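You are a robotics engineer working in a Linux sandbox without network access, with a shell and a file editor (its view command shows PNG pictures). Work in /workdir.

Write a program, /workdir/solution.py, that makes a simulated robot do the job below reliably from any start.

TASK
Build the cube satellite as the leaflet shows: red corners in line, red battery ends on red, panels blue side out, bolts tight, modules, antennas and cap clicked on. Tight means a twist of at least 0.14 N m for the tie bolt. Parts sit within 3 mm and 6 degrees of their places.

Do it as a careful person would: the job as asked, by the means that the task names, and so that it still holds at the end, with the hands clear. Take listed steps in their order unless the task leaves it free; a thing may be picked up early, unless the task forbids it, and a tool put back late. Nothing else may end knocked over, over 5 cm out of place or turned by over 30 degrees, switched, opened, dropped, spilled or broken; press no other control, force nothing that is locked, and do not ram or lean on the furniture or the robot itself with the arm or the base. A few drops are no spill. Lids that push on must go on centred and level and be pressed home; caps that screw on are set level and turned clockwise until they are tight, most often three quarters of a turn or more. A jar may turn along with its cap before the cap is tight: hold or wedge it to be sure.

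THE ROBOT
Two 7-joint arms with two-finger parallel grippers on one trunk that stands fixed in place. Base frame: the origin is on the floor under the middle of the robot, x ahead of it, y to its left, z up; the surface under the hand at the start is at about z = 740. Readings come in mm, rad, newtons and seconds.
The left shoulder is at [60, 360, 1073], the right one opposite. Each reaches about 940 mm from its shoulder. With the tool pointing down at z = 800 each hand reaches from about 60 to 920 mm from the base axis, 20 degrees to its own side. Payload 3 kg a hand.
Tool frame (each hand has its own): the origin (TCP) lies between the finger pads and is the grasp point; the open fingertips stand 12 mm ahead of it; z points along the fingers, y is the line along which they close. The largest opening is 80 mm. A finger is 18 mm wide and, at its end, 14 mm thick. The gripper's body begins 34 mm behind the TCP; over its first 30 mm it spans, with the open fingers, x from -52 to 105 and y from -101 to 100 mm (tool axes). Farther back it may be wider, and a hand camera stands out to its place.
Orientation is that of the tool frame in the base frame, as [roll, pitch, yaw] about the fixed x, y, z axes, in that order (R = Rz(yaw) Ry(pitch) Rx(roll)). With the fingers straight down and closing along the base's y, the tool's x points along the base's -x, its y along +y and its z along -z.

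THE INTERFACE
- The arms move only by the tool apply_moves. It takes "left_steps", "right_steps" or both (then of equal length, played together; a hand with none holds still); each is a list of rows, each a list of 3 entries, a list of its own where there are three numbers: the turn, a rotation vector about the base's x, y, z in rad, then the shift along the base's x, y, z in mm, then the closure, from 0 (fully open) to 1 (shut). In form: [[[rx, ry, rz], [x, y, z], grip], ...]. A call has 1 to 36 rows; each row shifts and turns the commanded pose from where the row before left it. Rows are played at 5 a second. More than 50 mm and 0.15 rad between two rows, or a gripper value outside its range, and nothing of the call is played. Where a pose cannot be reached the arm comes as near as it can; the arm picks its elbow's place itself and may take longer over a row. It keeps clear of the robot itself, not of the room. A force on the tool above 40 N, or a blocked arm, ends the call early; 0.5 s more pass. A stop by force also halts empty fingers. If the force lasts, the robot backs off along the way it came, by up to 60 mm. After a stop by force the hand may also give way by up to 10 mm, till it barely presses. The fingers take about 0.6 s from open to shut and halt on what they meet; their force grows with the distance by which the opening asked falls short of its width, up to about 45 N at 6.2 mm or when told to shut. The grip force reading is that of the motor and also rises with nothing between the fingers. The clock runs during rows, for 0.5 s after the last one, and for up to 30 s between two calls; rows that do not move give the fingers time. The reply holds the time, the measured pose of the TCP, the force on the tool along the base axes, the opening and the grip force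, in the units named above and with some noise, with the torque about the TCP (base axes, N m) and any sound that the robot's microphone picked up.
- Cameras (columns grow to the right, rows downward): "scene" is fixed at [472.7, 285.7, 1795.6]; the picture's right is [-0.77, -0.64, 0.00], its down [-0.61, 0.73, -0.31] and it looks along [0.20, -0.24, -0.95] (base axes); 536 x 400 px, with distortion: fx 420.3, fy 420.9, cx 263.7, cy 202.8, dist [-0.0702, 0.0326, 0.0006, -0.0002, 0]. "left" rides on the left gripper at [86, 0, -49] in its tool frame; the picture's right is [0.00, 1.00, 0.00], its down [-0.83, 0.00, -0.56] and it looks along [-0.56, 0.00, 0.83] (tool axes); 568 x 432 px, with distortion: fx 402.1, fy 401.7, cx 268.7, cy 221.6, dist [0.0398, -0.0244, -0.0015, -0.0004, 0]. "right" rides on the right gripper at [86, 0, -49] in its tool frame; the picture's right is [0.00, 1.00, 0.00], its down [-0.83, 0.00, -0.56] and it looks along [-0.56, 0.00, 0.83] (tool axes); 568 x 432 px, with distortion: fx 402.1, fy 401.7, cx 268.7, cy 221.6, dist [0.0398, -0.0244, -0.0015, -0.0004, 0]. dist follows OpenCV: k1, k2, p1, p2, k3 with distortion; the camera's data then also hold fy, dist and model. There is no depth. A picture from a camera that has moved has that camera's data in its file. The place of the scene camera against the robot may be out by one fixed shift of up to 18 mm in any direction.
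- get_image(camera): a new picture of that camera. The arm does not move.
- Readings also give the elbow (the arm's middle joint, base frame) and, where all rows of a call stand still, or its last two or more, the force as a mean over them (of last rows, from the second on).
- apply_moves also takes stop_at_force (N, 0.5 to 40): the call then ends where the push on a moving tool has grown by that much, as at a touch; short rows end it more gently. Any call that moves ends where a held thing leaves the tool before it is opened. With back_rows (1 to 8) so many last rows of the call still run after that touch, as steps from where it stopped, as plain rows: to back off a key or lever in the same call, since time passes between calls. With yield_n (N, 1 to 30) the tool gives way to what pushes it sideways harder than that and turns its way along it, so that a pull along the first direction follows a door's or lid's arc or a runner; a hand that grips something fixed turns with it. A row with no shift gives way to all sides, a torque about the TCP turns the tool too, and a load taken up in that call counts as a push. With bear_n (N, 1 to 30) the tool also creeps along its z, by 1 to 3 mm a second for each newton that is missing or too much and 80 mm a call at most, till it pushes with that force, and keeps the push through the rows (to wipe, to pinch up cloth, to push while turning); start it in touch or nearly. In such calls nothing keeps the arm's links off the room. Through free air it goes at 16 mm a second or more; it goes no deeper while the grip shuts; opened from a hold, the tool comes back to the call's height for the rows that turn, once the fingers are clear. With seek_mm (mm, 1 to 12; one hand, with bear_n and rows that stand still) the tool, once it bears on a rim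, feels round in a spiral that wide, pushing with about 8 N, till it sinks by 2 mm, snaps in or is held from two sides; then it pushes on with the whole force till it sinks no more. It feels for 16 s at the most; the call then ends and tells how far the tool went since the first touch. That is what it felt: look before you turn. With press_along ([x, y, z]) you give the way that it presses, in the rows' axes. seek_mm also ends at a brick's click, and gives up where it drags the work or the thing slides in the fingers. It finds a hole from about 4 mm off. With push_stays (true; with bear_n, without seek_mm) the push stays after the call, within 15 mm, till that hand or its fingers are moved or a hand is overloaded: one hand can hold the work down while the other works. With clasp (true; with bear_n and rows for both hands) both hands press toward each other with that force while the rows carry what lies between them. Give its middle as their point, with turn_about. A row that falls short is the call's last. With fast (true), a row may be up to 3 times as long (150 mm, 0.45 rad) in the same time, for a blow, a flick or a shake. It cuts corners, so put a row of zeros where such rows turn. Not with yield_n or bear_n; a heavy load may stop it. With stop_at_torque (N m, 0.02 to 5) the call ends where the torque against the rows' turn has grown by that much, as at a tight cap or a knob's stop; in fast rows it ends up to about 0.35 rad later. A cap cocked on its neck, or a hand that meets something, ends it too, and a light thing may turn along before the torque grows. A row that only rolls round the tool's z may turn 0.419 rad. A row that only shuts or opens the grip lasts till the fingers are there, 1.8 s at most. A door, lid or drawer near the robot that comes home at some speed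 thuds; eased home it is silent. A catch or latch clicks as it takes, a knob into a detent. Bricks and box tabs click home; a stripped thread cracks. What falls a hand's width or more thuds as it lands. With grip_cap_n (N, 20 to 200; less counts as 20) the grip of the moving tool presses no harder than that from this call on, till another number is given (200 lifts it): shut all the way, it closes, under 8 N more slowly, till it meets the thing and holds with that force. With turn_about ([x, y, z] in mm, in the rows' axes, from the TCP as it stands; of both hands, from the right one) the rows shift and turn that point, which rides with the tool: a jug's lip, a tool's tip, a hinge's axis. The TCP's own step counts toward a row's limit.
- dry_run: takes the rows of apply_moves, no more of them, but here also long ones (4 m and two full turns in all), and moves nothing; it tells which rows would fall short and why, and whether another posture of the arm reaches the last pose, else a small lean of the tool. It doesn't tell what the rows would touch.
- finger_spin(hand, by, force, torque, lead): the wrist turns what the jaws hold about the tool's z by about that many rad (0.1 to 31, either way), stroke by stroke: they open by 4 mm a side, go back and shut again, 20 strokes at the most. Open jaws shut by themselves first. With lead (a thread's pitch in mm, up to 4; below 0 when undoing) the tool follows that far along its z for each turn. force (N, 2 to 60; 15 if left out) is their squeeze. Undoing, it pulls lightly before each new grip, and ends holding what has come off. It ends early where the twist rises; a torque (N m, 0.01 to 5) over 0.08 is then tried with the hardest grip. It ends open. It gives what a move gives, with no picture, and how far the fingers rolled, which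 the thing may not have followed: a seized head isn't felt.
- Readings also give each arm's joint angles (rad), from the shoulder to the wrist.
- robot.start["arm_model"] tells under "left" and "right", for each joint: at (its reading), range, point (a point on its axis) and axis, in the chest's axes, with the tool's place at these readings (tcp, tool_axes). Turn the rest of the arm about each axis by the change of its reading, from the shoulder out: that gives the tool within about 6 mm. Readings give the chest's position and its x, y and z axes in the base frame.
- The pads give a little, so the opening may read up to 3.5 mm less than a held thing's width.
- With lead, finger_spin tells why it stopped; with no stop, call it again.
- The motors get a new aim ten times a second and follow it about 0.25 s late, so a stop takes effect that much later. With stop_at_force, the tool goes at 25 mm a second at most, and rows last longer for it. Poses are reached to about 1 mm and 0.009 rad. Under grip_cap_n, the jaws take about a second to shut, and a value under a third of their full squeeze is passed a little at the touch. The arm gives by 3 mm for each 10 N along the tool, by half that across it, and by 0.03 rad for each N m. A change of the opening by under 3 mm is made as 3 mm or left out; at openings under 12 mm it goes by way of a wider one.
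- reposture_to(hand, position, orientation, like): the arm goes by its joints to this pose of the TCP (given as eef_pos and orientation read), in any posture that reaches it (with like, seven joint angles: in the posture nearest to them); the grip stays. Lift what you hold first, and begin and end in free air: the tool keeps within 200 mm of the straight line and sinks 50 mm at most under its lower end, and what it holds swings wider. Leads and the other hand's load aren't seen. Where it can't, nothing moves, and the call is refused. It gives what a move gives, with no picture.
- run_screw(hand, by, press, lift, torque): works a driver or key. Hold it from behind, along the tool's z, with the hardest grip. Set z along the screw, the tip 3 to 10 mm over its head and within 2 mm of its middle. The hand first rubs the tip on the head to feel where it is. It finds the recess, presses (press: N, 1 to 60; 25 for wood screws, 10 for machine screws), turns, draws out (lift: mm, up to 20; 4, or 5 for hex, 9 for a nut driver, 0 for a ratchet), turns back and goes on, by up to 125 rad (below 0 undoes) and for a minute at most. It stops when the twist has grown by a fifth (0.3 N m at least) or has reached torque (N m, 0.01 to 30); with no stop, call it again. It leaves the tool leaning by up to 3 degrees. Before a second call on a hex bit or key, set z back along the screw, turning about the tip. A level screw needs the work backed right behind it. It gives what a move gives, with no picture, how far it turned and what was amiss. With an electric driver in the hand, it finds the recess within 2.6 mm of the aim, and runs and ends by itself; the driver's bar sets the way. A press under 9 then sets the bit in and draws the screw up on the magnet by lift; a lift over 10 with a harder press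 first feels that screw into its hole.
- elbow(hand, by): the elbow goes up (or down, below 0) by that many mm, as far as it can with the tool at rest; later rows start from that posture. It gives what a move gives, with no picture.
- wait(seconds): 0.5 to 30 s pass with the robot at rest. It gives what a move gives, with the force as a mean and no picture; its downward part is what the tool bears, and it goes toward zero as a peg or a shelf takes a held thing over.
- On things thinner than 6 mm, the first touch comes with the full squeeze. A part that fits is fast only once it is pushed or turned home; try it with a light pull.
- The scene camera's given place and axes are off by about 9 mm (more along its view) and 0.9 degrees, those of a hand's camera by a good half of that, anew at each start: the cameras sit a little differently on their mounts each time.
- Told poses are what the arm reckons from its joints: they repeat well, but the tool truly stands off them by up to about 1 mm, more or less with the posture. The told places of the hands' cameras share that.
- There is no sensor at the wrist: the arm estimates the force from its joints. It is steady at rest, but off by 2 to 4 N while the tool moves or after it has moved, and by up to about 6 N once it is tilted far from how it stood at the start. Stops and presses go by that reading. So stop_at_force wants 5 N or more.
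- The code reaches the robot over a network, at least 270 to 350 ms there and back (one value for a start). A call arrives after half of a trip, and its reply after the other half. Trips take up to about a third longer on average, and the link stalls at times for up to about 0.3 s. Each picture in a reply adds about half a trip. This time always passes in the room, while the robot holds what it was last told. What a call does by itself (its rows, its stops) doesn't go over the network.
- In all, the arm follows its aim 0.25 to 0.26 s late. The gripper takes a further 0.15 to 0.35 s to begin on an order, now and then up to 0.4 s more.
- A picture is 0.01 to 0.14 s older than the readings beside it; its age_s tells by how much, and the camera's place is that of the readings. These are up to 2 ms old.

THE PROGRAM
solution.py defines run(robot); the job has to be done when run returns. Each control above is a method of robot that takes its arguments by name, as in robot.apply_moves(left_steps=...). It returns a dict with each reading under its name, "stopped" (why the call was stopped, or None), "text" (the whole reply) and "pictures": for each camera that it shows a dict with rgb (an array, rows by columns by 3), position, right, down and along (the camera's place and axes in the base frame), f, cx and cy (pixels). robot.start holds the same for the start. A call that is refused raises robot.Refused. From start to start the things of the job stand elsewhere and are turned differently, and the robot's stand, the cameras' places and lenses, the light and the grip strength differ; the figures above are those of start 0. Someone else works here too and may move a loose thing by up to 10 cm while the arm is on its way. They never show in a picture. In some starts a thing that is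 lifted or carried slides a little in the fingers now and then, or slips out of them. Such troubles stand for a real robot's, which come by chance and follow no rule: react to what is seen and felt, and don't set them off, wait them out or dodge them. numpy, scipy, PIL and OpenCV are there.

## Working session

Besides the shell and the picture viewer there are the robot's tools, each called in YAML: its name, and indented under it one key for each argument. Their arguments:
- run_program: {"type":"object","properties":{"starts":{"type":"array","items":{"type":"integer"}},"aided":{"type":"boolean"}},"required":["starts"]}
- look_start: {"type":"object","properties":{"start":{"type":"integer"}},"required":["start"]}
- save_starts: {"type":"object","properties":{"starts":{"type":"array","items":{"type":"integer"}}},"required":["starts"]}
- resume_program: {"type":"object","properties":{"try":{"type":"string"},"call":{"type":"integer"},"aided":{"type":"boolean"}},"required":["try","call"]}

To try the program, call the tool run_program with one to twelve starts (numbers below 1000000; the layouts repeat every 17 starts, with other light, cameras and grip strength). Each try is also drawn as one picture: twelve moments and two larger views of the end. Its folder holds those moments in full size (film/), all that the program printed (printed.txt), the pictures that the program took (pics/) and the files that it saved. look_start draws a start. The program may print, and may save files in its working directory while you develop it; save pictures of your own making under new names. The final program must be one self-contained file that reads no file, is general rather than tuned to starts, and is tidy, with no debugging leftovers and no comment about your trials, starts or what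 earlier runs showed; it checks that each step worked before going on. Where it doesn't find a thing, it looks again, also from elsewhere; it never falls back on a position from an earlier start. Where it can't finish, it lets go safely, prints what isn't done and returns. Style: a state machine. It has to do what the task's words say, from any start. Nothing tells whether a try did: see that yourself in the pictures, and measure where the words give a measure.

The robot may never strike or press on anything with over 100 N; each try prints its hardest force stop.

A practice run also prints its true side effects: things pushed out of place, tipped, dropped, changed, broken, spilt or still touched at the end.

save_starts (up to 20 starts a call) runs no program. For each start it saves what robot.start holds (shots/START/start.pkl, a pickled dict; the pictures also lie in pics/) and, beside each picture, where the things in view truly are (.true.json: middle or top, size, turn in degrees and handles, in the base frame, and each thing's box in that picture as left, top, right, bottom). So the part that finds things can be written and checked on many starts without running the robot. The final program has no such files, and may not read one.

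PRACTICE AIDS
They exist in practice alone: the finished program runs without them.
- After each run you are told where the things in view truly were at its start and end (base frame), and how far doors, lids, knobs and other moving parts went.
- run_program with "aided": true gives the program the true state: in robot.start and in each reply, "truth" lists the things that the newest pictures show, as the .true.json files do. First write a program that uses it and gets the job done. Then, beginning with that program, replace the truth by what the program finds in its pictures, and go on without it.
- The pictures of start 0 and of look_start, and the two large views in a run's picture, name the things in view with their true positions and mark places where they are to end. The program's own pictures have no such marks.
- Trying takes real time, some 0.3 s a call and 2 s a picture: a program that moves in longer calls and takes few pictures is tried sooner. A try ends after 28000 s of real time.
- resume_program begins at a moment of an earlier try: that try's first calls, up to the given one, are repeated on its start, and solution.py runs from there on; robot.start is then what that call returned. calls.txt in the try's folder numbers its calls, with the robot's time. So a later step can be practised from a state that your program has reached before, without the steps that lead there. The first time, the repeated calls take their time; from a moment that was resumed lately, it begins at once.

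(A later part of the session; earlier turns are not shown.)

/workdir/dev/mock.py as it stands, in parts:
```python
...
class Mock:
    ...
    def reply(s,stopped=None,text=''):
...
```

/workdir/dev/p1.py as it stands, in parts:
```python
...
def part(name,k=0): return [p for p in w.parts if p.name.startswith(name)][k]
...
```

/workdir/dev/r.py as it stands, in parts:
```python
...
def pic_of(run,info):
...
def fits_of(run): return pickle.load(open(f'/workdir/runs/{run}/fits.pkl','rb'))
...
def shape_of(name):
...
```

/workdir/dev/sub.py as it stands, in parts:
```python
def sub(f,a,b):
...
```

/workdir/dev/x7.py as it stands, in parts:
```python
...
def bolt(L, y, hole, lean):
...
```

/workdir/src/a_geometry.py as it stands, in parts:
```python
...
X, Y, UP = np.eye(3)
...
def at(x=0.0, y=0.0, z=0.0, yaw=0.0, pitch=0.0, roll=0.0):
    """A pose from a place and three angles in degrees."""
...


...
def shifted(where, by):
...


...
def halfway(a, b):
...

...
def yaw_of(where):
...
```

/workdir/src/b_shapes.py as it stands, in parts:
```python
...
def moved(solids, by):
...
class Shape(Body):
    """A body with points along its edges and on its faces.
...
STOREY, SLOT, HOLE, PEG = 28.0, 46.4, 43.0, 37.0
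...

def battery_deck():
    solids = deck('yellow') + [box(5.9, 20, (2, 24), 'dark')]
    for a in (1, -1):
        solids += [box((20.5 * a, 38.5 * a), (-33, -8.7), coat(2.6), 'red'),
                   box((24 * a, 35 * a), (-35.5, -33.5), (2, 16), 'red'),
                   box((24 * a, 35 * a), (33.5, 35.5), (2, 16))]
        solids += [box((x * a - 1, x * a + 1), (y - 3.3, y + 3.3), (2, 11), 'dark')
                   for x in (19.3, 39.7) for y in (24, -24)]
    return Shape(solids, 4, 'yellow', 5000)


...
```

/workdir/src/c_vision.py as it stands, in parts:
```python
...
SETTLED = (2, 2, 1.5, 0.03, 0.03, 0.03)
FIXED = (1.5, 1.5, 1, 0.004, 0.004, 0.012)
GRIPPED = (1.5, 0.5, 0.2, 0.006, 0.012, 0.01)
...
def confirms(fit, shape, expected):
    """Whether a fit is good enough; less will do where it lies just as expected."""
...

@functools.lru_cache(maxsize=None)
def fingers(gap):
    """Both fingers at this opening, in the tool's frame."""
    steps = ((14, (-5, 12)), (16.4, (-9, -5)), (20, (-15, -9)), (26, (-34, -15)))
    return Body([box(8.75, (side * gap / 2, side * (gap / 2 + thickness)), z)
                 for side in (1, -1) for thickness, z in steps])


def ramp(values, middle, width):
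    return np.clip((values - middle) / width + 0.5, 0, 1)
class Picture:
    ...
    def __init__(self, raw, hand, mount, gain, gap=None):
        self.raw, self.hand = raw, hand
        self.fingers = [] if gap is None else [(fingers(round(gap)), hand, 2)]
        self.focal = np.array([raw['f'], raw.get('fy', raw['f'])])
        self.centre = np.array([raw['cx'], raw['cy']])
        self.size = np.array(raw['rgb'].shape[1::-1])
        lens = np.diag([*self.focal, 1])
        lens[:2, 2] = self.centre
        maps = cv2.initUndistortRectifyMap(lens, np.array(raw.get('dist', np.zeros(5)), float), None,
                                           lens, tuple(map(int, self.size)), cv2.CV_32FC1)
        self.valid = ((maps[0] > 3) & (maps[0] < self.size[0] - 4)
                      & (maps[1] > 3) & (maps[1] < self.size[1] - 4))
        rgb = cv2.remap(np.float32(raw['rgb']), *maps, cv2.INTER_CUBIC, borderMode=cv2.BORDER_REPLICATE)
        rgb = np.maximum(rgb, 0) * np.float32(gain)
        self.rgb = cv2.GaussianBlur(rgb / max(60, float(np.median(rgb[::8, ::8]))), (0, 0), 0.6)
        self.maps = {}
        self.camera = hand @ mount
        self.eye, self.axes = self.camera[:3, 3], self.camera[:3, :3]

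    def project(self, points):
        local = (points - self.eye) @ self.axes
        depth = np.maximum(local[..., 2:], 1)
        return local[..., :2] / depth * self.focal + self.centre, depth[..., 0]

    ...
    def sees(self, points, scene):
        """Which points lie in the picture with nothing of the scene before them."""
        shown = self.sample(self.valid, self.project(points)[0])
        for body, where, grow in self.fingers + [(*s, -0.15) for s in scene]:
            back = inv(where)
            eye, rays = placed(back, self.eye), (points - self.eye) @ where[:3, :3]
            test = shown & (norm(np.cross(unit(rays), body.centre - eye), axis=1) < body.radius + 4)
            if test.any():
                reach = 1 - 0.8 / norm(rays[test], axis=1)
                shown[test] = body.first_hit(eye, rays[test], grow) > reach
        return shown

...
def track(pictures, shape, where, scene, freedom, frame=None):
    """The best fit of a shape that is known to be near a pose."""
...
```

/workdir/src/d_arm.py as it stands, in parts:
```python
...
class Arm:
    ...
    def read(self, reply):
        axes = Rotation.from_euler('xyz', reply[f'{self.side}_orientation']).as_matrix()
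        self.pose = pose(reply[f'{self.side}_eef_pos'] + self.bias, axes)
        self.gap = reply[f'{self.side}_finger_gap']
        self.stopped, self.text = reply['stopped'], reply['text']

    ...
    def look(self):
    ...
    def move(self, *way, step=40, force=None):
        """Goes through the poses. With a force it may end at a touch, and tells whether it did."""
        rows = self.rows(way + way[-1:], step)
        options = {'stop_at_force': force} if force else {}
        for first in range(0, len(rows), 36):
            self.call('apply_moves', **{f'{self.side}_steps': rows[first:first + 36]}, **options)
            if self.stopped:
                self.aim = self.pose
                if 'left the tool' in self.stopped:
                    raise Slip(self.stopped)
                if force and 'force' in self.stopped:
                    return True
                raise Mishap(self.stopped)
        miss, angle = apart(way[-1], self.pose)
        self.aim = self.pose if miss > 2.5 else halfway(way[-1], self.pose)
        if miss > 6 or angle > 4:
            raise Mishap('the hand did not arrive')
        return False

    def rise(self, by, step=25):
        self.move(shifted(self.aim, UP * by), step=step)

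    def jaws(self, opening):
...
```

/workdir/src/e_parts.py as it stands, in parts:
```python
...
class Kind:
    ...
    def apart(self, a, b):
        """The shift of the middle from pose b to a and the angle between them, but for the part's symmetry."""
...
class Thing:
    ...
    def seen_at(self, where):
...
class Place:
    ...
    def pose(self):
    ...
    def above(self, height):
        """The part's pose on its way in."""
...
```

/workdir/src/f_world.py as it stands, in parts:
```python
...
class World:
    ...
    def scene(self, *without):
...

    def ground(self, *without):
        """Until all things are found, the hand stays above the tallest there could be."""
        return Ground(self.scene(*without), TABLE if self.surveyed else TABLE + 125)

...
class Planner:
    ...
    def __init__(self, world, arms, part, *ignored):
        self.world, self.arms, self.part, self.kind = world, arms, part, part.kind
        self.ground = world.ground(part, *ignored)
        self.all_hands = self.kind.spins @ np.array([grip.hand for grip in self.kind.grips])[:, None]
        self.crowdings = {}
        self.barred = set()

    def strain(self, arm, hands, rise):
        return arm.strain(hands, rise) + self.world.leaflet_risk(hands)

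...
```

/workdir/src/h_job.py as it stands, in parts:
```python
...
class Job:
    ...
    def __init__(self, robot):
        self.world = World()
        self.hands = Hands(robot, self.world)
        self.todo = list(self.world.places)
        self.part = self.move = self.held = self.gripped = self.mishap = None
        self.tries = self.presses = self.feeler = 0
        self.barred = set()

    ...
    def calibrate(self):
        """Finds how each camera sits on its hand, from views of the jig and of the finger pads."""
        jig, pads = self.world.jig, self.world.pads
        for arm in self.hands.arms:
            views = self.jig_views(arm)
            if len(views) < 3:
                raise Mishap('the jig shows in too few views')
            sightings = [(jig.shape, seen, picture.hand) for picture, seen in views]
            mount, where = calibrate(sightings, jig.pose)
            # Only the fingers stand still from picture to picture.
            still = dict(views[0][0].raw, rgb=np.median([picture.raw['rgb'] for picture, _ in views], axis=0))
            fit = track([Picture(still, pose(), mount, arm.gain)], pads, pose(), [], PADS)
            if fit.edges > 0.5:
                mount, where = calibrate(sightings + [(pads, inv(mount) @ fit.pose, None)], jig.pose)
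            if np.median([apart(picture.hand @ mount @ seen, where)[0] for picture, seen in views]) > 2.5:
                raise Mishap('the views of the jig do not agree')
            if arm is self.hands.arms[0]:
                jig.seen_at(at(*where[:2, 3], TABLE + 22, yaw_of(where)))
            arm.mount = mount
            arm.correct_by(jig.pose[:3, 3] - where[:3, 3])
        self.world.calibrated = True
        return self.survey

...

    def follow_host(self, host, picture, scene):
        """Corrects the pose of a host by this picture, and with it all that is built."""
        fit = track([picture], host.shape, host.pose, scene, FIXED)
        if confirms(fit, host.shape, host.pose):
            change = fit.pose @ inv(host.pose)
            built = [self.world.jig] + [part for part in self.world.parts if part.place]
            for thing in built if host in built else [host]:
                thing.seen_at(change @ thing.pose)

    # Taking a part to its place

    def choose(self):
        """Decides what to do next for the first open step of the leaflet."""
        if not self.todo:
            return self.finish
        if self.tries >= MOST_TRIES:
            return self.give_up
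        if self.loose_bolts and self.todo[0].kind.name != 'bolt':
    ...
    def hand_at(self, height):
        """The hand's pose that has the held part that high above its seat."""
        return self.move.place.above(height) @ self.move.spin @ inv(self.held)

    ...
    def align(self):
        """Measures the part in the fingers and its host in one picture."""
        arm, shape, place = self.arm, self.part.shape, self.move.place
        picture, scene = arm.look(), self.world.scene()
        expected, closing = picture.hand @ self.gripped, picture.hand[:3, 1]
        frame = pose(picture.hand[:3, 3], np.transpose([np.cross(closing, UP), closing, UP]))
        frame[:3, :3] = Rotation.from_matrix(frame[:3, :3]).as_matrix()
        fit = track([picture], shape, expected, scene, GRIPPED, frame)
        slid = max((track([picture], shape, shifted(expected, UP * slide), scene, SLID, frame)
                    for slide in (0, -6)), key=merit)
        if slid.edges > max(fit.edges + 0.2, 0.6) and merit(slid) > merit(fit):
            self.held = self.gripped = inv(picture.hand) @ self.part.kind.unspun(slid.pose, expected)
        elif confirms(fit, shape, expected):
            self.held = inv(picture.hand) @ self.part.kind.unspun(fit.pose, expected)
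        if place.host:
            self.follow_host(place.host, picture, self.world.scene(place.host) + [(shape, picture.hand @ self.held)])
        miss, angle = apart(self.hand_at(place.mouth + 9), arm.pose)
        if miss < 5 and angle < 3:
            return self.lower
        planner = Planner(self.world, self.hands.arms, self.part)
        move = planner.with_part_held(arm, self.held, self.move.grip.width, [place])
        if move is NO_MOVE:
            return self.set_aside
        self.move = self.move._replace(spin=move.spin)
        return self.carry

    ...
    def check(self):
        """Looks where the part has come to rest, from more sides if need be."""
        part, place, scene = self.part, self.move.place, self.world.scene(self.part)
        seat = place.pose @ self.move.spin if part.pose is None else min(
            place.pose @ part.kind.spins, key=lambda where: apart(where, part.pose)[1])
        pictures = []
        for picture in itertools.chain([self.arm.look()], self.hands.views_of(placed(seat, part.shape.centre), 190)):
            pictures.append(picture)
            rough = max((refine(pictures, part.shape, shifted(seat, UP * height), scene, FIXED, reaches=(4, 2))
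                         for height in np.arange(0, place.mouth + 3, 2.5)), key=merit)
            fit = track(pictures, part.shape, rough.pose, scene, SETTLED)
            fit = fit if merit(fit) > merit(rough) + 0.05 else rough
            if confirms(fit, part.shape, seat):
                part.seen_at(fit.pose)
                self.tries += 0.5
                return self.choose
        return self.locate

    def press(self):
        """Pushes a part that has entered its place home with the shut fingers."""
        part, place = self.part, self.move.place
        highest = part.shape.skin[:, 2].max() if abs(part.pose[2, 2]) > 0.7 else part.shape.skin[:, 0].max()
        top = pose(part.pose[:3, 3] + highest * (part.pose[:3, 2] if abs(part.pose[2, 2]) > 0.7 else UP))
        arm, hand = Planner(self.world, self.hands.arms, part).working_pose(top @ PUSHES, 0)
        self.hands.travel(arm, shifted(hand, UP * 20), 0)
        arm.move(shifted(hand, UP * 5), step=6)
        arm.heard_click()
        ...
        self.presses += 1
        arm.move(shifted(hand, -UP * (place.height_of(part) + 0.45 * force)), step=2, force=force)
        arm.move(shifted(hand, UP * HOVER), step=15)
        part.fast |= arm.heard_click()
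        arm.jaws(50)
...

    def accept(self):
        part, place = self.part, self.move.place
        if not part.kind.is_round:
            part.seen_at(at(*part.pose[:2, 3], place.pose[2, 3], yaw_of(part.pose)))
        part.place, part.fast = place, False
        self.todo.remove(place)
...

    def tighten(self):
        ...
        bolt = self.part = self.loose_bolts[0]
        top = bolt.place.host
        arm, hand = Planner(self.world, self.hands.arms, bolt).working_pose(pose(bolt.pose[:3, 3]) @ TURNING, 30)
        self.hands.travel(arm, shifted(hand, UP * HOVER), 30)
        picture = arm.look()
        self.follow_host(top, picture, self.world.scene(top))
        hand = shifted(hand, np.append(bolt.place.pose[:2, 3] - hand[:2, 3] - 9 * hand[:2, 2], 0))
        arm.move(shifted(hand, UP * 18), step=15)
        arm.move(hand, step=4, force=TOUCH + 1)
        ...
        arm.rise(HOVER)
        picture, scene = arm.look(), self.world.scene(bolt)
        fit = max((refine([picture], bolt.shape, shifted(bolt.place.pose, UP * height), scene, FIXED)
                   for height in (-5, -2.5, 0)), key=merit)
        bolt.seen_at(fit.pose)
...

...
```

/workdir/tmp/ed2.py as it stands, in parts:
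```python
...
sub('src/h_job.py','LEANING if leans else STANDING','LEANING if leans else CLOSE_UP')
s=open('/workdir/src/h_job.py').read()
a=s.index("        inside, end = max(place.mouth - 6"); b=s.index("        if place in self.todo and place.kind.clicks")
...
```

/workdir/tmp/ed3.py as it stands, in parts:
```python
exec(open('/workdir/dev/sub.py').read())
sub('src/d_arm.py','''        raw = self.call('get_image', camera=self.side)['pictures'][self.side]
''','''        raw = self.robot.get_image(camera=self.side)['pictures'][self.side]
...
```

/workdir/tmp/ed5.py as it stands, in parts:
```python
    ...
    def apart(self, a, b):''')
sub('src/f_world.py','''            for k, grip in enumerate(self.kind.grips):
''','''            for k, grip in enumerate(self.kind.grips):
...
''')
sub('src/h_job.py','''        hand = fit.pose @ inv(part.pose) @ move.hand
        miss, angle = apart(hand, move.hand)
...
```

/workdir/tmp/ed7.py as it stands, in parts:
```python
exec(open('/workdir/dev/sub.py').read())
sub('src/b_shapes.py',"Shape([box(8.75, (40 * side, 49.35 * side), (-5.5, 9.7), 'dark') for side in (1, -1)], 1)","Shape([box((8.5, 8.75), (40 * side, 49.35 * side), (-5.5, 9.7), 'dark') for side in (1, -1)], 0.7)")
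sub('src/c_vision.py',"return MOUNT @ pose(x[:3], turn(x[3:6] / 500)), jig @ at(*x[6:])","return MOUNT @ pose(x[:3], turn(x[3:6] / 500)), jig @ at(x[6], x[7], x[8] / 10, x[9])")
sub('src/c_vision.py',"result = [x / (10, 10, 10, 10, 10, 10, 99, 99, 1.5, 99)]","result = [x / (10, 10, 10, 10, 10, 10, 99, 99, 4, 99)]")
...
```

```bash
cd /workdir; cat dev/sub.py; cat > tmp/ed1.py <<'EOF'
exec(open('/workdir/dev/sub.py').read())
sub('d_arm.py', """        self.gap = reply[f'{self.side}_finger_gap']
""", """        self.gap, self.push = reply[f'{self.side}_finger_gap'], norm(reply[f'{self.side}_contact_force'])
""")
sub('d_arm.py', """        miss, angle = apart(way[-1], self.pose)
        self.aim = self.pose if miss > 2.5 else halfway(way[-1], self.pose)
        if miss > 6 or angle > 4:
""", """        miss, angle = apart(way[-1], self.pose)
        if self.push > 9:
            self.aim = way[-1]
            if force:
                return True
        else:
            self.aim = self.pose if miss > 2.5 else halfway(way[-1], self.pose)
        if miss > 6 or angle > 4:
""")
sub('c_vision.py', """        self.raw, self.hand = raw, hand
        self.fingers = [] if gap is None else [(fingers(round(gap)), hand, 2)]
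""", """        self.raw, self.mount, self.gap = raw, mount, gap
""")
sub('c_vision.py', """        self.maps = {}
        self.camera = hand @ mount
        self.eye, self.axes = self.camera[:3, 3], self.camera[:3, :3]
""", """        self.maps = {}
        self.taken_from(hand)

    def taken_from(self, hand):
        self.hand, self.camera = hand, hand @ self.mount
        self.eye, self.axes = self.camera[:3, 3], self.camera[:3, :3]
        self.hiders = [] if self.gap is None else [(fingers(round(self.gap)), hand, 2)]
""")
sub('c_vision.py', "self.fingers + [", "self.hiders + [")
sub('c_vision.py', "FIXED = (1.5, 1.5, 1, 0.004, 0.004, 0.012)", "FIXED = (1.2, 1.2, 0.5, 0.002, 0.002, 0.003)")
sub('f_world.py', """    def ground(self, *without):
""", """    def anchor(self, picture, host, *loose):
        \"\"\"Corrects where a picture was taken by how a holder, or the jig with its storeys, shows in it.

        loose are things in the way, as shapes with rough poses. Gives the arm's error at that pose.
        \"\"\"
        things = [host] if host in self.holders else [self.jig] + [
            part for part in self.parts if part.place and part.name.endswith(('deck', 'plate'))]
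        shape, where = stacked(*(thing.shape for thing in things)), things[0].pose
        picture.hiders += [(*thing, 1.5) for thing in loose]
        fit = track([picture], shape, where, self.scene(*things), FIXED)
        error = (fit.pose[:3, 3] - where[:3, 3]) * confirms(fit, shape, where)
        picture.taken_from(shifted(picture.hand, -error))
        return error

    def ground(self, *without):
""")
sub('b_shapes.py', """def battery_deck():
""", """@functools.lru_cache(maxsize=None)
def stacked(base, *storeys):
    \"\"\"One shape for a base and the storeys on it.\"\"\"
    solids = [solid for k, storey in enumerate(storeys) for solid in moved(storey.solids, k * STOREY * UP)]
    return Shape(base.solids + solids, 4) if storeys else base


def battery_deck():
""")
s=open('/workdir/src/h_job.py').read()
a=s.index('    def follow_host'); b=s.index('    # Taking a part to its place')
s=s[:a]+s[b:]
open('/workdir/src/h_job.py','w').write(s)
sub('h_job.py', """        self.barred = set()

    @property
    def arm""", """        self.barred, self.error = set(), np.zeros(3)

    @property
    def arm""")
sub('h_job.py', """        self.presses = self.feeler = 0
        arm.rise(self.world""", """        self.presses, self.feeler, self.error = 0, 0, np.zeros(3)
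        arm.rise(self.world""")
sub('h_job.py', "return self.move.place.above(height) @ self.move.spin @ inv(self.held)", "return shifted(self.move.place.above(height), self.error) @ self.move.spin @ inv(self.held)")
sub('h_job.py', "self.follow_host(place.host, picture, self.world.scene(place.host) + [(shape, picture.hand @ self.held)])", "self.error = self.world.anchor(picture, place.host, (shape, picture.hand @ self.held))")
sub('h_job.py', """            pictures.append(picture)
            rough""", """            if place.host:
                self.world.anchor(picture, place.host, *[(part.shape, seat)] * (part.pose is None))
            pictures.append(picture)
            rough""")
sub('h_job.py', """        if not part.kind.is_round:
            part.seen_at(at(*part.pose[:2, 3], place.pose[2, 3], yaw_of(part.pose)))
""", """        part.seen_at(place.pose)
""")
sub('h_job.py', """        top = bolt.place.host
""", "")
sub('h_job.py', """        picture = arm.look()
        self.follow_host(top, picture, self.world.scene(top))
        hand = shifted(hand, np.append(bolt.place.pose[:2, 3] - hand[:2, 3] - 9 * hand[:2, 2], 0))
""", """        error = self.world.anchor(arm.look(), bolt.place.host)
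        hand = shifted(hand, error + np.append(bolt.place.pose[:2, 3] - hand[:2, 3] - 9 * hand[:2, 2], 0))
""")
sub('h_job.py', """        picture, scene = arm.look(), self.world.scene(bolt)
        fit = max""", """        picture, scene = arm.look(), self.world.scene(bolt)
        self.world.anchor(picture, bolt.place.host)
        fit = max""")
sub('h_job.py', "0.45 * force", "0.65 * force")
sub('h_job.py', "if fit.edges > 0.5:\n                mount", "if fit.edges > 0.6:\n                mount")
EOF
python3 tmp/ed1.py; cat dev/t.py | head -30; cat dev/all.sh; sed -n 1,400p runs/026_start7/out.txt | grep -n "LOWER\|ALIGN\|lowered\|track\|held\|truth" | sed -n 1,90p | cut -c1-170
```

```text
def sub(f,a,b):
    f='/workdir/'+f if not f.startswith('/') else f
    s=open(f).read(); assert s.count(a)==1,(f,a,s.count(a)); open(f,'w').write(s.replace(a,b))
import pickle,glob,json,time,sys,os
for f in sorted(glob.glob('/workdir/src/[a-y]_*.py')): exec(compile(open(f).read(),f,'exec'))
np.set_printoptions(precision=2,suppress=True,linewidth=200)
def told(raw): return pose(raw['position'],np.array([raw['right'],raw['down'],raw['along']]).T)
def gain_of(raw):
    m=np.median(raw['rgb'][::4,::4].reshape(-1,3),axis=0); g=np.array([1,.97,.91])/m; return g/g.mean()
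def mk(raw,gap=80,mount=MOUNT,off=0,gain=None):
    return Picture(raw,shifted(told(raw)@inv(MOUNT),-np.array(off)*np.ones(3)),mount,gain_of(raw) if gain is None else gain,gap)
def over(p,items,scene=[],z=3,pad=15,label='',size=None):
    pts=[];ok=[]
    for sh,T in items:
        e=Edges(p,sh,T,scene,2); pts.append(p.project(e.points)[0]); ok.append(e.matched())
    uv=np.vstack(pts); ok=np.concatenate(ok)
    if len(uv)==0 or pad>500: lo,hi=np.array([0,0]),p.size
    else: lo=np.clip(uv.min(0)-pad,0,None).astype(int); hi=np.minimum(uv.max(0)+pad,p.size).astype(int)
    if size: z=size/max(hi-lo)
    im=cv2.resize(np.uint8(np.clip(p.rgb*150,0,255))[lo[1]:hi[1],lo[0]:hi[0]],None,fx=z,fy=z,interpolation=cv2.INTER_CUBIC)
    for q,o in zip((uv-lo+.5)*z-.5,ok): cv2.circle(im,(int(round(q[0])),int(round(q[1]))),1,(0,255,0) if o else (255,0,255),-1)
    im=np.ascontiguousarray(im[::-1,::-1]); cv2.putText(im,label,(3,12),0,0.45,(255,255,0),1); return im
def show(ims,cols,path='/workdir/tmp/m.png'):
    h=max(i.shape[0] for i in ims); w=max(i.shape[1] for i in ims)
    ims=[np.pad(i,((0,h-i.shape[0]),(0,w-i.shape[1]),(0,0))) for i in ims]
    while len(ims)%cols: ims.append(np.zeros_like(ims[0]))
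    cv2.imwrite(path,np.vstack([np.hstack(ims[i:i+cols]) for i in range(0,len(ims),cols)])[:,:,::-1])
def fs(f): return 'none' if f.pose is None else '%s yaw %.1f tilt %.1f e %.2f c %.2f n %d'%(f.pose[:3,3],yaw_of(f.pose),tilt_of(f.pose),f.edges,f.colour,f.count)
#!/bin/bash
# all.sh slip seedoffset layouts...
slip=$1; off=$2; shift 2; rm -rf /workdir/tmp/src_snap; 
for l in "$@"; do echo $l; done | xargs -P 2 -I{} sh -c "timeout 600 python3 /workdir/dev/mock.py {} $slip \$(({}+$off)) \"dict(save=False)\" 2>&1 | tail -3 | grep -v 'is built' | cut -c1-600"
32:    [14] track None (0.5 -0.3 1.9 y0.1 t0.2) e0.54 c0.78 n90 d[ 0.5 -0.3  1.9] 0.1s
55:    [26] track None (0.4 -0.6 -0.5 y0.0 t0.1) e0.74 c0.74 n163 d[ 0.4 -0.6 -0.5] 0.1s
135:    [87] track yellow deck (659.3 298.1 739.8 y23.8 t0.1) e0.63 c0.93 n660 d[-0.1  0.2 -0.1] 0.2s
136:  truth [660.0, 298.0, 757.0] -66.0 0 mine [659.3 298.2 755.8]
142:  held (659.4 298.4 747.5 y23.7 t0.0) in hand [0.22 0.   2.14] feeler 0
145:ALIGN t127 cpu31 rt200 tries 0 yellow deck
147:    [88] track yellow deck (769.5 100.5 775.6 y0.0 t0.3) e0.63 c0.74 n294 d[-0.   0.3 -0. ] 0.1s
148:    [89] track yellow deck (769.5 100.5 775.6 y0.0 t0.3) e0.61 c0.74 n294 d[-0.   0.3 -0. ] 0.1s
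149:    [90] track yellow deck (769.5 100.5 775.6 y-0.1 t0.3) e0.59 c0.73 n294 d[-0.   0.2  6. ] 0.1s
150:    [91] track jig (767.4 98.6 759.7 y0.1 t0.1) e0.65 c0.34 n174 d[-2.1 -1.8 -2.3] 0.0s
151:  held (769.5 100.5 775.6 y0.0 t0.3) in hand [ 0.44 -0.04  2.14] feeler 0
152:  truth [771.0, 101.0, 793.0] -90.0 0 mine [769.6 100.4 791.6]
153:LOWER t127 cpu31 rt202 tries 0 yellow deck
156:  lowered in h 2.3
163:    [96] track yellow deck (768.9 100.2 761.2 y-0.2 t0.3) e0.65 c0.85 n648 d[-0.   0.  -0.2] 0.1s
165:  truth [770.0, 100.0, 779.0] -90.0 0 mine [769.  100.1 777.3]
173:    [97] track cell (608.9 -69.5 755.0 y0.5 t91.2) e0.79 c0.95 n111 d[-0.2 -0.6 -0. ] 0.1s
174:  truth [609.0, -70.0, 755.0] -90.0 0 mine [608.9 -69.2 755. ]
180:  held (609.0 -69.0 761.3 y0.4 t91.1) in hand [ 0.45 -0.    8.08] feeler 0
183:ALIGN t153 cpu32 rt229 tries 0 cell
185:    [98] track cell (799.5 99.5 796.6 y0.0 t90.0) e0.83 c0.94 n41 d[ 0.1 -0.4  0. ] 0.1s
186:    [99] track cell (799.5 100.0 797.5 y-0.2 t89.3) e0.80 c0.94 n41 d[0.1 0.1 0.9] 0.1s
187:    [100] track cell (799.5 99.9 797.2 y-0.1 t89.5) e0.88 c0.94 n41 d[ 0.1 -0.1  6.6] 0.1s
188:    [101] track yellow deck (768.9 99.1 761.4 y-0.8 t0.1) e0.53 c0.84 n333 d[-0.1 -1.  -0.6] 0.1s
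189:  held (799.5 99.5 796.6 y0.0 t90.0) in hand [0.05 0.09 8.07] feeler 0
190:  truth [800.0, 101.0, 797.0] -90.0 17 mine [799.5  99.9 796.6]
191:LOWER t153 cpu32 rt232 tries 0 cell
194:  lowered in h 9.9
201:    [109] track cell (797.4 98.9 773.4 y0.2 t90.6) e0.88 c0.80 n101 d[-0.3  0.1  0.3] 0.1s
203:  truth [798.0, 100.0, 774.0] -90.0 0 mine [797.4  99.3 773.4]
211:    [110] track cell (651.7 -65.2 755.1 y0.4 t90.2) e0.86 c0.96 n96 d[0.6 3.3 0. ] 0.1s
212:  truth [652.0, -66.0, 755.0] -90.0 0 mine [651.7 -64.9 755.1]
218:  held (651.7 -64.8 763.1 y0.5 t90.2) in hand [0.04 0.35 6.6 ] feeler 0
221:ALIGN t179 cpu33 rt259 tries 0 cell
223:    [111] track cell (609.4 -69.1 769.1 y0.5 t90.1) e0.88 c0.67 n34 d[0.3 0.  0. ] 0.1s
224:    [112] track cell (609.4 -69.0 769.1 y0.5 t90.1) e0.88 c0.68 n34 d[0.2 0.1 0. ] 0.1s
225:    [113] track cell (609.7 -69.1 768.9 y0.5 t90.1) e0.88 c0.67 n34 d[0.5 0.  5.9] 0.1s
226:    [114] track cradle (629.6 -69.0 741.1 y0.5 t0.1) e0.53 c0.50 n86 d[-0.4 -0.3  1.1] 0.0s
227:  held (609.4 -69.1 769.1 y0.5 t90.1) in hand [-0.25  0.38  6.6 ] feeler 0
228:  truth [609.0, -70.0, 769.0] -90.0 0 mine [609.4 -68.7 769.1]
229:LOWER t179 cpu33 rt261 tries 0 cell
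233:  lowered in h -1.1
240:    [119] track cell (608.4 -69.4 754.3 y-0.0 t89.7) e0.90 c0.97 n90 d[ 0.1 -0.2 -1.4] 0.2s
242:  truth [608.0, -70.0, 755.0] -90.0 0 mine [608.4 -69.1 754.3]
248:    [120] track cell (607.4 -69.7 754.3 y0.2 t91.2) e0.80 c0.98 n111 d[-1.1 -0.3 -0. ] 0.2s
249:  truth [608.0, -70.0, 755.0] -90.0 0 mine [607.4 -69.3 754.3]
255:  held (606.9 -69.6 762.1 y0.3 t91.0) in hand [0.75 0.   6.12] feeler 0
258:ALIGN t207 cpu34 rt291 tries 0.5 cell
260:    [121] track cell (738.3 100.2 796.4 y-1.0 t90.0) e0.90 c0.96 n41 d[ 0.3 -0.2 -0. ] 0.1s
261:    [122] track cell (738.2 100.7 797.1 y-1.0 t89.3) e0.85 c0.96 n41 d[0.2 0.3 0.8] 0.1s
262:    [123] track cell (738.3 100.3 796.6 y-0.9 t89.7) e0.85 c0.96 n41 d[ 0.3 -0.1  6.2] 0.1s
263:    [124] track yellow deck (768.8 100.1 761.1 y-0.1 t0.1) e0.53 c0.85 n257 d[-0.1  1.  -0.3] 0.1s
264:  held (738.3 100.2 796.4 y-1.0 t90.0) in hand [0.58 0.26 6.12] feeler 0
265:  truth [739.0, 101.0, 797.0] -91.0 1 mine [738.3 100.6 796.4]
266:LOWER t207 cpu34 rt293 tries 0.5 cell
269:  lowered in h 9.3
276:    [132] track cell (739.8 99.4 773.0 y-0.1 t91.0) e0.96 c0.97 n100 d[-0.  -0.7 -0.3] 0.2s
278:  truth [741.0, 100.0, 774.0] -90.0 23 mine [739.8  99.8 773. ]
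286:    [133] track green deck (671.9 433.6 739.7 y-0.6 t0.0) e0.72 c0.80 n578 d[ 0.4  0.  -0.3] 0.3s
287:  truth [673.0, 433.0, 757.0] -91.0 0 mine [671.9 433.6 755.7]
293:  held (671.5 433.3 746.8 y-0.2 t0.1) in hand [ -0.35 -12.     5.8 ] feeler 0
296:ALIGN t234 cpu35 rt322 tries 0 green deck
298:    [134] track green deck (768.8 99.8 802.8 y-0.3 t0.2) e0.58 c0.92 n250 d[0.  0.1 0.1] 0.1s
299:    [135] track green deck (768.9 99.8 802.8 y-0.3 t0.2) e0.59 c0.92 n249 d[0.  0.1 0.1] 0.2s
300:    [136] track green deck (768.9 99.8 802.9 y-0.3 t0.2) e0.58 c0.92 n249 d[0.1 0.1 6.1] 0.2s
301:    [137] track yellow deck (767.9 100.4 762.0 y-1.1 t0.1) e0.55 c0.76 n278 d[-0.9  0.3  0.9] 0.1s
302:  held (768.8 99.8 802.8 y-0.3 t0.2) in hand [ -0.29 -11.92   5.75] feeler 0
303:  truth [770.0, 100.0, 820.0] -91.0 0 mine [768.9  99.8 818.8]
304:LOWER t234 cpu36 rt324 tries 0 green deck
308:  lowered BLOCKED h 13.7
309:ALIGN t241 cpu36 rt333 tries 0 green deck
311:    [138] track green deck (768.2 99.5 803.7 y-1.1 t0.4) e0.56 c0.92 n250 d[ 0. -0.  0.] 0.1s
312:    [139] track green deck (768.2 99.6 803.7 y-1.1 t0.4) e0.54 c0.92 n251 d[-0.  0. -0.] 0.1s
313:    [140] track green deck (768.3 99.9 798.0 y-0.8 t0.6) e0.42 c0.83 n280 d[0.1 0.3 0.3] 0.1s
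314:    [141] track yellow deck (768.0 100.4 762.0 y-1.6 t0.0) e0.53 c0.85 n290 d[0.1 0.  0. ] 0.1s
315:  held (768.2 99.5 803.7 y-1.1 t0.4) in hand [ -0.36 -11.95   5.77] feeler 1
316:  truth [769.0, 100.0, 821.0] -91.0 0 mine [768.3  99.5 819.7]
317:LOWER t241 cpu36 rt335 tries 0 green deck
321:  lowered BLOCKED h 13.5
322:ALIGN t247 cpu36 rt344 tries 0 green deck
324:    [142] track green deck (767.3 100.7 803.5 y-1.6 t0.3) e0.59 c0.93 n249 d[0.  0.  0.1] 0.1s
325:    [143] track green deck (767.3 100.7 803.4 y-1.5 t0.4) e0.56 c0.93 n248 d[0. 0. 0.] 0.2s
326:    [144] track green deck (767.2 100.6 803.5 y-1.6 t0.3) e0.57 c0.93 n249 d[ 0.  -0.1  6.1] 0.2s
327:    [145] track yellow deck (768.4 100.1 761.5 y-1.0 t0.0) e0.60 c0.71 n275 d[ 0.4 -0.3 -0.5] 0.1s
328:  held (767.3 100.7 803.5 y-1.6 t0.3) in hand [ -0.35 -11.91   5.75] feeler 2
329:  truth [768.0, 101.0, 820.0] -92.0 0 mine [767.2 100.6 819.5]
330:LOWER t247 cpu37 rt346 tries 0 green deck
334:  lowered BLOCKED h 13.6
335:ALIGN t253 cpu37 rt356 tries 0 green deck
337:    [146] track green deck (767.9 99.6 803.1 y-1.1 t0.2) e0.55 c0.92 n248 d[0. 0. 0.] 0.1sTraceback (most recent call last):
  File "/workdir/tmp/ed1.py", line 2, in <module>
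    sub('d_arm.py', """        self.gap = reply[f'{self.side}_finger_gap']
    ~~~^^^^^^^^^^^^^^^^^^^^^^^^^^^^^^^^^^^^^^^^^^^^^^^^^^^^^^^^^^^^^^^^^^^
    """, """        self.gap, self.push = reply[f'{self.side}_finger_gap'], norm(reply[f'{self.side}_contact_force'])
    ^^^^^^^^^^^^^^^^^^^^^^^^^^^^^^^^^^^^^^^^^^^^^^^^^^^^^^^^^^^^^^^^^^^^^^^^^^^^^^^^^^^^^^^^^^^^^^^^^^^^^^^^^^^^^^^^^
    """)
    ^^^^
  File "<string>", line 3, in sub
FileNotFoundError: [Errno 2] No such file or directory: '/workdir/d_arm.py'
```

```bash
cd /workdir; cat > dev/sub.py <<'EOF'
import os
def sub(f,a,b):
    f=f if f.startswith('/') else '/workdir/src/'+f if os.path.exists('/workdir/src/'+f) else '/workdir/'+f
    s=open(f).read(); assert s.count(a)==1,(f,a,s.count(a)); open(f,'w').write(s.replace(a,b))
EOF
python3 tmp/ed1.py; cat > dev/a1.py <<'EOF'
exec(open('/workdir/dev/r.py').read())
names=['jig','yellow deck','green deck','blue deck','top plate']
ims=[]
for run in sys.argv[1:]:
    F=fits_of(run); jig=[T for f in F for n,T in f['scene'] if n=='jig'][0]; print(run,'jig',jig[:3,3],round(yaw_of(jig),2))
    seen=set()
    for i,f in enumerate(F):
        if f['f']!='track' or f['pics'][0].get('call') in seen or 'call' not in f['pics'][0]: continue
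        T=f['fits'][0][0]
        if norm(T[:2,3]-jig[:2,3])>45 or f['shape'] in('jig',None): continue
        info=f['pics'][0]; seen.add(info['call']); p=pic_of(run,info)
        st=[n for n,S in f['scene'] if n in names and norm(S[:2,3]-jig[:2,3])<6]; st=[n for n in names if n in st]
        shape=stacked(*[shape_of(n) for n in st])
        scene=[(shape_of(n),S) for n,S in f['scene'] if n not in st]
        p.hiders+=[(shape_of(f['shape']),T,1.5)]
        t=time.time(); fit=track([p],shape,jig,scene,FIXED)
        print(info['call'],info['side'][0],f['shape'],'z%.0f'%T[2,3],len(st),'err',(fit.pose[:3,3]-jig[:3,3]).round(1),'e%.2f c%.2f n%d'%fit[1:],confirms(fit,shape,jig),'%.1fs'%(time.time()-t))
EOF
python3 dev/a1.py 026_start7 026_start3 026_start6
```

```text
026_start7 jig [769.52 100.48 762.  ] 0.07
53 l yellow deck z776 1 err [-0.5 -0.4  0.2] e0.68 c0.39 n106 True 0.1s
59 l yellow deck z761 1 err [-0.8 -0.1 -0.4] e0.83 c0.38 n137 True 0.1s
68 l cell z797 2 err [-0.5 -1.3 -0.2] e0.55 c0.69 n443 True 0.1s
74 l cell z773 2 err [-0.8 -0.9  0.1] e0.65 c0.74 n803 True 0.1s
99 l cell z796 2 err [-0.7 -0.3 -0.4] e0.61 c0.65 n353 True 0.1s
105 l cell z773 2 err [-0.4 -0.2 -0.7] e0.69 c0.70 n714 True 0.1s
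114 l green deck z803 2 err [-0.7 -0.8  0.1] e0.67 c0.57 n293 True 0.1s
118 l green deck z804 2 err [-0.4 -0.8 -0. ] e0.63 c0.61 n305 True 0.1s
122 l green deck z803 2 err [-0.5 -0.7  0. ] e0.61 c0.58 n296 True 0.1s
126 l green deck z803 2 err [-0.4 -0.5 -0. ] e0.58 c0.61 n303 True 0.1s
130 l green deck z803 2 err [-0.6 -0.4 -0.1] e0.59 c0.58 n290 True 0.1s
134 l green deck z803 2 err [-0.4 -0.3  0. ] e0.58 c0.60 n300 True 0.1s
140 l green deck z790 2 err [-1.1 -0.2 -0.1] e0.76 c0.66 n203 True 0.1s
149 l orange module z807 3 err [0.4 0.7 0.7] e0.55 c0.77 n543 True 0.2s
155 l orange module z798 3 err [ 0.6  0.2 -0.3] e0.59 c0.76 n683 True 0.2s
163 l orange module z799 3 err [-0.3 -0.3 -0.4] e0.70 c0.75 n1107 True 0.2s
170 l orange module z799 3 err [-0.4 -0.3 -0.6] e0.59 c0.69 n577 True 0.2s
191 l orange module z809 3 err [0.1 0.9 0.1] e0.52 c0.76 n562 True 0.2s
195 l orange module z808 3 err [-0.3  0.6  0.4] e0.56 c0.75 n561 True 0.2s
199 l orange module z808 3 err [-0.2  0.8 -0.1] e0.58 c0.76 n561 True 0.2s
203 l orange module z808 3 err [ 0.2  0.3 -0.3] e0.60 c0.77 n563 True 0.2s
209 l orange module z796 3 err [-0.1  0.2 -0.2] e0.63 c0.73 n669 True 0.2s
227 l orange module z796 3 err [ 0.2 -0.2 -0.1] e0.74 c0.72 n670 True 0.2s
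026_start3 jig [770.31  99.84 762.  ] 0.02
49 l yellow deck z777 1 err [-0.2  0.1  0.2] e0.62 c0.39 n144 True 0.1s
56 l yellow deck z762 1 err [-0.   0.2  0.3] e0.86 c0.41 n137 True 0.1s
65 l cell z797 2 err [-0.  -0.7  0.2] e0.60 c0.65 n483 True 0.1s
71 l cell z773 2 err [-0.2  0.2  0.2] e0.70 c0.73 n811 True 0.1s
96 l cell z796 2 err [0.1 0.1 0. ] e0.76 c0.83 n446 True 0.1s
102 l cell z773 2 err [-0.1  0.1  0.3] e0.75 c0.82 n664 True 0.1s
111 l green deck z803 2 err [ 0.1  0.1 -0.2] e0.61 c0.62 n317 True 0.1s
117 l green deck z790 2 err [-0.2  0.4  0.2] e0.83 c0.74 n209 True 0.1s
126 l orange module z808 3 err [0.3 0.9 0. ] e0.58 c0.76 n548 True 0.1s
132 l orange module z796 3 err [0.4 0.4 0. ] e0.69 c0.76 n727 True 0.2s
150 l orange module z796 3 err [ 0.4 -0.   0.1] e0.73 c0.74 n661 True 0.1s
156 l orange module z808 3 err [ 0.2  0.  -0. ] e0.44 c0.62 n563 False 0.1s
162 l orange module z794 3 err [ 0.   0.3 -0.2] e0.66 c0.76 n626 True 0.1s
026_start6 jig [769.85  99.76 762.  ] -0.07
51 l yellow deck z776 1 err [ 0.  -0.1  0.6] e0.84 c0.38 n97 True 0.1s
58 l yellow deck z762 1 err [0.3 0.4 0.7] e0.91 c0.42 n129 True 0.1s
67 l cell z798 2 err [0.2 0.2 0.3] e0.64 c0.76 n438 True 0.1s
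73 l cell z774 2 err [0.2 0.4 0.3] e0.67 c0.73 n796 True 0.1s
99 l cell z797 2 err [-0.   0.4  0.3] e0.69 c0.66 n438 True 0.1s
105 l cell z774 2 err [0.4 0.7 0.4] e0.70 c0.75 n776 True 0.1s
114 l green deck z803 2 err [ 0.4 -0.1  0.1] e0.64 c0.68 n277 True 0.1s
120 l green deck z790 2 err [0.2 0.1 0.1] e0.71 c0.72 n178 True 0.1s
129 l orange module z808 3 err [0.7 0.  0.4] e0.65 c0.75 n549 True 0.1s
133 l orange module z809 3 err [0.4 0.1 0.5] e0.64 c0.74 n550 True 0.1s
139 l orange module z795 3 err [0.2 0.3 0.1] e0.70 c0.75 n647 True 0.1s
155 l orange module z794 3 err [ 0.1 -0.2  0.2] e0.69 c0.69 n781 True 0.1s
164 l blue deck z832 3 err [ 0.6 -0.1  0. ] e0.70 c0.71 n353 True 0.1s
170 l blue deck z818 3 err [ 0.5 -0.1 -0.3] e0.77 c0.74 n280 True 0.1s
180 r purple module z837 4 err [ 1.7 -0.4  0.4] e0.71 c0.77 n671 True 0.2s
184 r purple module z837 4 err [ 1.6 -0.3  0.3] e0.69 c0.77 n672 True 0.2s
188 r purple module z834 4 err [ 1.7 -0.3  0.5] e0.70 c0.76 n670 True 0.2s
192 r purple module z837 4 err [ 1.2 -0.7  0.5] e0.69 c0.73 n685 True 0.2s
196 r purple module z834 4 err [ 1.6 -0.4  0.6] e0.75 c0.76 n667 True 0.2s
200 r purple module z833 4 err [ 1.  -0.6  0.4] e0.74 c0.73 n682 True 0.2s
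204 r purple module z837 4 err [ 1.  -0.5  0.3] e0.71 c0.74 n686 True 0.2s
208 r purple module z836 4 err [ 1.5 -0.6  0.6] e0.71 c0.77 n688 True 0.2s
212 r purple module z834 4 err [ 0.9 -0.2  0.2] e0.76 c0.70 n668 True 0.2s
216 r purple module z836 4 err [ 1.  -0.7  0.5] e0.78 c0.77 n686 True 0.2s
```

```bash
cd /workdir; tail -22 runs/026_start6/out.txt | cut -c1-220; cat runs/026_start6/printed.txt | cut -c1-400; python3 dev/mock.py 14 0 14 | tail -3 | cut -c1-700; grep -n "plan\|MISHAP\|@@" tmp/mock/14_14/out.txt | cut -c1-220 | head -30
```

```text
      #213 r n2 (745.2 100.1 849.0 y0 l-11) gap 29.6 gf 35 F [-1, -1, 0] stops so far: 2, the hardest at 40 N
      #214 r n6 f6 (745.4 100.4 846.0 y-0 l-11) gap 29.6 gf 35 F [1, -1, 1] stops so far: 2, the hardest at 40 N stopped in row 6 (right hand): the force on the tool changed by as much as was asked; the commanded pose no
      #215 r n3 (745.4 100.2 854.5 y-0 l-11) gap 29.6 gf 35 F [0, 0, -1] stops so far: 2, the hardest at 40 N
  lowered BLOCKED h 14.4
ALIGN t402 cpu42 rt684 tries 0 purple module
      #216 look r (745.4 100.2 854.5 y-0 l-11)
    [203] track purple module (745.5 100.3 836.2 y179.5 t0.2) e0.92 c1.00 n36 d[-0.2  0.   0. ] 0.1s
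    [204] track purple module (745.3 100.3 836.2 y179.5 t0.2) e0.94 c1.00 n36 d[-0.3  0.   0.1] 0.1s
    [205] track purple module (745.4 100.3 836.2 y179.5 t0.3) e0.94 c1.00 n36 d[-0.3  0.   6. ] 0.1s
    [206] track blue deck (771.2 99.0 818.5 y-0.1 t0.4) e0.79 c0.84 n253 d[ 0.2 -0.5  0.3] 0.1s
  held (745.5 100.3 836.2 y179.5 t0.2) in hand [1.38 0.12 7.64] feeler 9
  truth [745.0, 101.0, 845.0] -90.0 1 mine [745.5 100.3 846.7]
LOWER t402 cpu43 rt687 tries 0 purple module
      #217 r n3 (745.0 97.1 849.0 y0 l-11) gap 29.6 gf 35 F [0, 1, 1] stops so far: 2, the hardest at 40 N
      #218 r n6 f6 (744.8 98.0 845.6 y0 l-11) gap 29.6 gf 35 F [0, 0, 1] stops so far: 2, the hardest at 40 N stopped in row 6 (right hand): the force on the tool changed by as much as was asked; the commanded pose now l
      #219 r n3 (745.3 97.9 855.0 y0 l-11) gap 29.6 gf 35 F [0, 0, -1] stops so far: 2, the hardest at 40 N
  lowered BLOCKED h 14.6
SET_ASIDE t407 cpu43 rt704 tries 0 purple module
GIVE_UP t407 cpu43 rt704 tries 1 purple module
      #220 r n8 (746.1 120.2 877.5 y0 l-11) gap 29.6 gf 35 F [0, 1, -1] right hand out of reach, approached as far as the arm can: row 2 (row 2: the arm is stretched; short by 7.0 mm and 0.0 rad) stops so far: 2, the har
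FINISH t409 cpu43 rt707 tries 1 purple module
      #221 r n27 (401.6 -520.0 1002.1 y0 l-0) gap 29.6 gf 35 F [0, 1, 0] stops so far: 2, the hardest at 40 N
While letting go: the hand did not arrive
Stopped: the hand did not arrive
Not done: purple module, panel, panel, panel, panel, top plate, bolt, bolt, bolt, bolt, cap, antenna, antenna
t415 rt718 blocked orange,purple,purple,purple,purple,purple,purple,purple,purple,purple,purple | mishaps ['orange module:the hand did not arrive', 'orange module:the hand did not arrive', 'orange module:the hand did not arrive', 'orange module:the hand did not arrive']
Not done: cell, green deck, orange module, blue deck, purple module, panel, panel, panel, panel, top plate, bolt, bolt, bolt, bolt, cap, antenna, antenna
t198 rt20 blocked  | mishaps ['cell:the fingers met something above the cell', 'cell:the fingers met something above the cell', 'cell:the fingers met something above the cell', 'cell:the fingers met something above the cell', 'cell:the fingers met something above the cell', 'cell:the fingers met something above the cell', 'cell:the fingers met something above the cell', 'cell:the fingers met something above the cell']
14 14 undone ['green deck', 'blue deck', 'top plate', 'orange module', 'purple module', 'cell', 'panel', 'panel', 'panel', 'panel', 'bolt', 'bolt', 'bolt', 'bolt', 'cap', 'antenna', 'antenna'] ['COLLISION 21.5 at (650.9 -69.0 808.9 y-90 l-20)', 'COLLISION 29.3 at (651.0 -68.9 800.8 y-90 l-20)', 'COLLISION 21.2 at (651.1 -68.9 808.9 y90 l20)', 'COLLISION 29.4 at (651.0 -68.8 800.9 y90 l20)', 'COLLISION 0.6 at (650.9 -68.9 829.7 y-90 l-20)', 'COLLISION 29.2 at (651.1 -68.8 800.9 y-90 l-20)', 'COLLISION 21.3 at (651.0 -68.8 808.9 y-90 l-20)', 'COLLISION 29.3 at (651.0 -68.8 800.9 y-90 l-20)', 'COLLISION 21.2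 at (651.1 -68.7 808.9 y-90 l-20)', 'COLLISION 29.2 at (651.1 -68.7 800.9 y-90 l-20)', '
111:  plan yellow deck (666.1 258.0 740.1 y4.9 t0.1) left cost 0.3 w 11.8 pick (666.0 258.0 758.6 y-85 l-0) put (770.0 100.0 780.5 y-90 l-0) to (770.0 100.0 762.0 y-0.1 t0.0) FINAL
150:  plan cell (608.9 -70.1 755.1 y-0.1 t89.9) left cost 1.3 w 18 pick (607.2 -70.1 761.4 y-90 l-15) put (801.0 99.9 790.0 y-90 l-0) to (799.5 99.9 774.0 y-0.1 t90.0) FINAL
189:  plan cell (650.9 -70.1 755.1 y-0.1 t89.9) left cost 4.1 w 18 pick (650.9 -68.9 763.9 y-90 l-20) put (739.0 101.2 792.3 y-90 l-20) to (740.5 100.0 774.0 y-0.1 t90.0) FINAL
191:   @@ COLLISION 21.5 at (650.9 -69.0 808.9 y-90 l-20)
197:   @@ COLLISION 29.3 at (651.0 -68.9 800.8 y-90 l-20)
200:  !! MISHAP Mishap the fingers met something above the cell
204:  plan cell (651.0 -70.1 755.1 y-0.0 t90.1) right cost 4.9 w 18 pick (651.0 -68.9 763.9 y90 l20) put (734.6 101.2 791.1 y85 l36) to (740.5 100.0 774.0 y-0.1 t90.0) FINAL
207:   @@ COLLISION 21.2 at (651.1 -68.9 808.9 y90 l20)
213:   @@ COLLISION 29.4 at (651.0 -68.8 800.9 y90 l20)
216:  !! MISHAP Mishap the fingers met something above the cell
220:  plan cell (650.8 -70.1 755.1 y-0.2 t89.8) left cost 7.4 w 18 pick (650.9 -68.9 763.9 y-90 l-20) put (739.0 101.2 792.3 y-90 l-20) to (740.5 100.0 774.0 y-0.1 t90.0) FINAL
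223:   @@ COLLISION 0.6 at (650.9 -68.9 829.7 y-90 l-20)
229:   @@ COLLISION 29.2 at (651.1 -68.8 800.9 y-90 l-20)
232:  !! MISHAP Mishap the fingers met something above the cell
236:  plan cell (651.0 -70.0 755.1 y-0.0 t90.2) left cost 7.1 w 18 pick (651.0 -68.8 763.9 y-90 l-20) put (739.0 101.2 792.3 y-90 l-20) to (740.5 100.0 774.0 y-0.1 t90.0) FINAL
238:   @@ COLLISION 21.3 at (651.0 -68.8 808.9 y-90 l-20)
244:   @@ COLLISION 29.3 at (651.0 -68.8 800.9 y-90 l-20)
247:  !! MISHAP Mishap the fingers met something above the cell
251:  plan cell (651.0 -69.9 755.1 y-0.0 t90.2) left cost 7.1 w 18 pick (651.0 -68.8 763.9 y-90 l-20) put (739.0 101.2 792.3 y-90 l-20) to (740.5 100.0 774.0 y-0.1 t90.0) FINAL
253:   @@ COLLISION 21.2 at (651.1 -68.7 808.9 y-90 l-20)
259:   @@ COLLISION 29.2 at (651.1 -68.7 800.9 y-90 l-20)
262:  !! MISHAP Mishap the fingers met something above the cell
266:  plan cell (651.1 -69.9 755.1 y-0.0 t90.2) left cost 7.1 w 18 pick (651.1 -68.7 763.9 y-90 l-20) put (739.0 101.2 792.3 y-90 l-20) to (740.5 100.0 774.0 y-0.1 t90.0) FINAL
268:   @@ COLLISION 21.3 at (651.1 -68.8 808.9 y-90 l-20)
274:   @@ COLLISION 29.3 at (651.1 -68.8 800.9 y-90 l-20)
277:  !! MISHAP Mishap the fingers met something above the cell
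281:  plan cell (651.1 -70.0 755.1 y-0.0 t90.2) left cost 7.1 w 18 pick (651.1 -68.8 763.9 y-90 l-20) put (739.0 101.2 792.3 y-90 l-20) to (740.5 100.0 774.0 y-0.1 t90.0) FINAL
283:   @@ COLLISION 21.1 at (651.1 -68.8 808.9 y-90 l-20)
289:   @@ COLLISION 29.1 at (651.1 -68.7 800.9 y-90 l-20)
292:  !! MISHAP Mishap the fingers met something above the cell
```

```bash
cd /workdir; grep -n "bolt\|antenna" tmp/mock/14_14/out.txt | cut -c1-220 | head -30
```

```text
54:    [32] search bolt block+ (729.8 -159.7 740.0 y-0.1 t0.1) e0.65 c1.00 n319 0.4s
55:    [32] search bolt block+ (729.8 -159.8 740.1 y179.9 t0.1) e0.65 c1.00 n323 0.4s
56:    [41] search antenna stand+ (729.8 -265.0 740.0 y-179.5 t0.0) e0.92 c0.89 n155 0.6s
57:    [41] search antenna stand+ (729.8 -265.0 740.0 y-179.5 t0.1) e0.92 c0.89 n155 0.6s
88:   bolt block (729.8 -159.7 740.0 y-0.1 t0.1)
89:   antenna stand (729.8 -265.0 740.0 y-179.5 t0.0)
103:   bolt (729.9 -93.7 744.0 y-0.1 t0.1)
104:   bolt (729.9 -137.7 744.0 y-0.1 t0.1)
105:   bolt (729.8 -181.7 744.0 y-0.1 t0.1)
106:   bolt (729.8 -225.7 744.0 y-0.1 t0.1)
108:   antenna (730.0 -285.0 744.0 y-179.5 t0.0)
109:   antenna (729.6 -245.0 744.0 y-179.5 t0.0)
```

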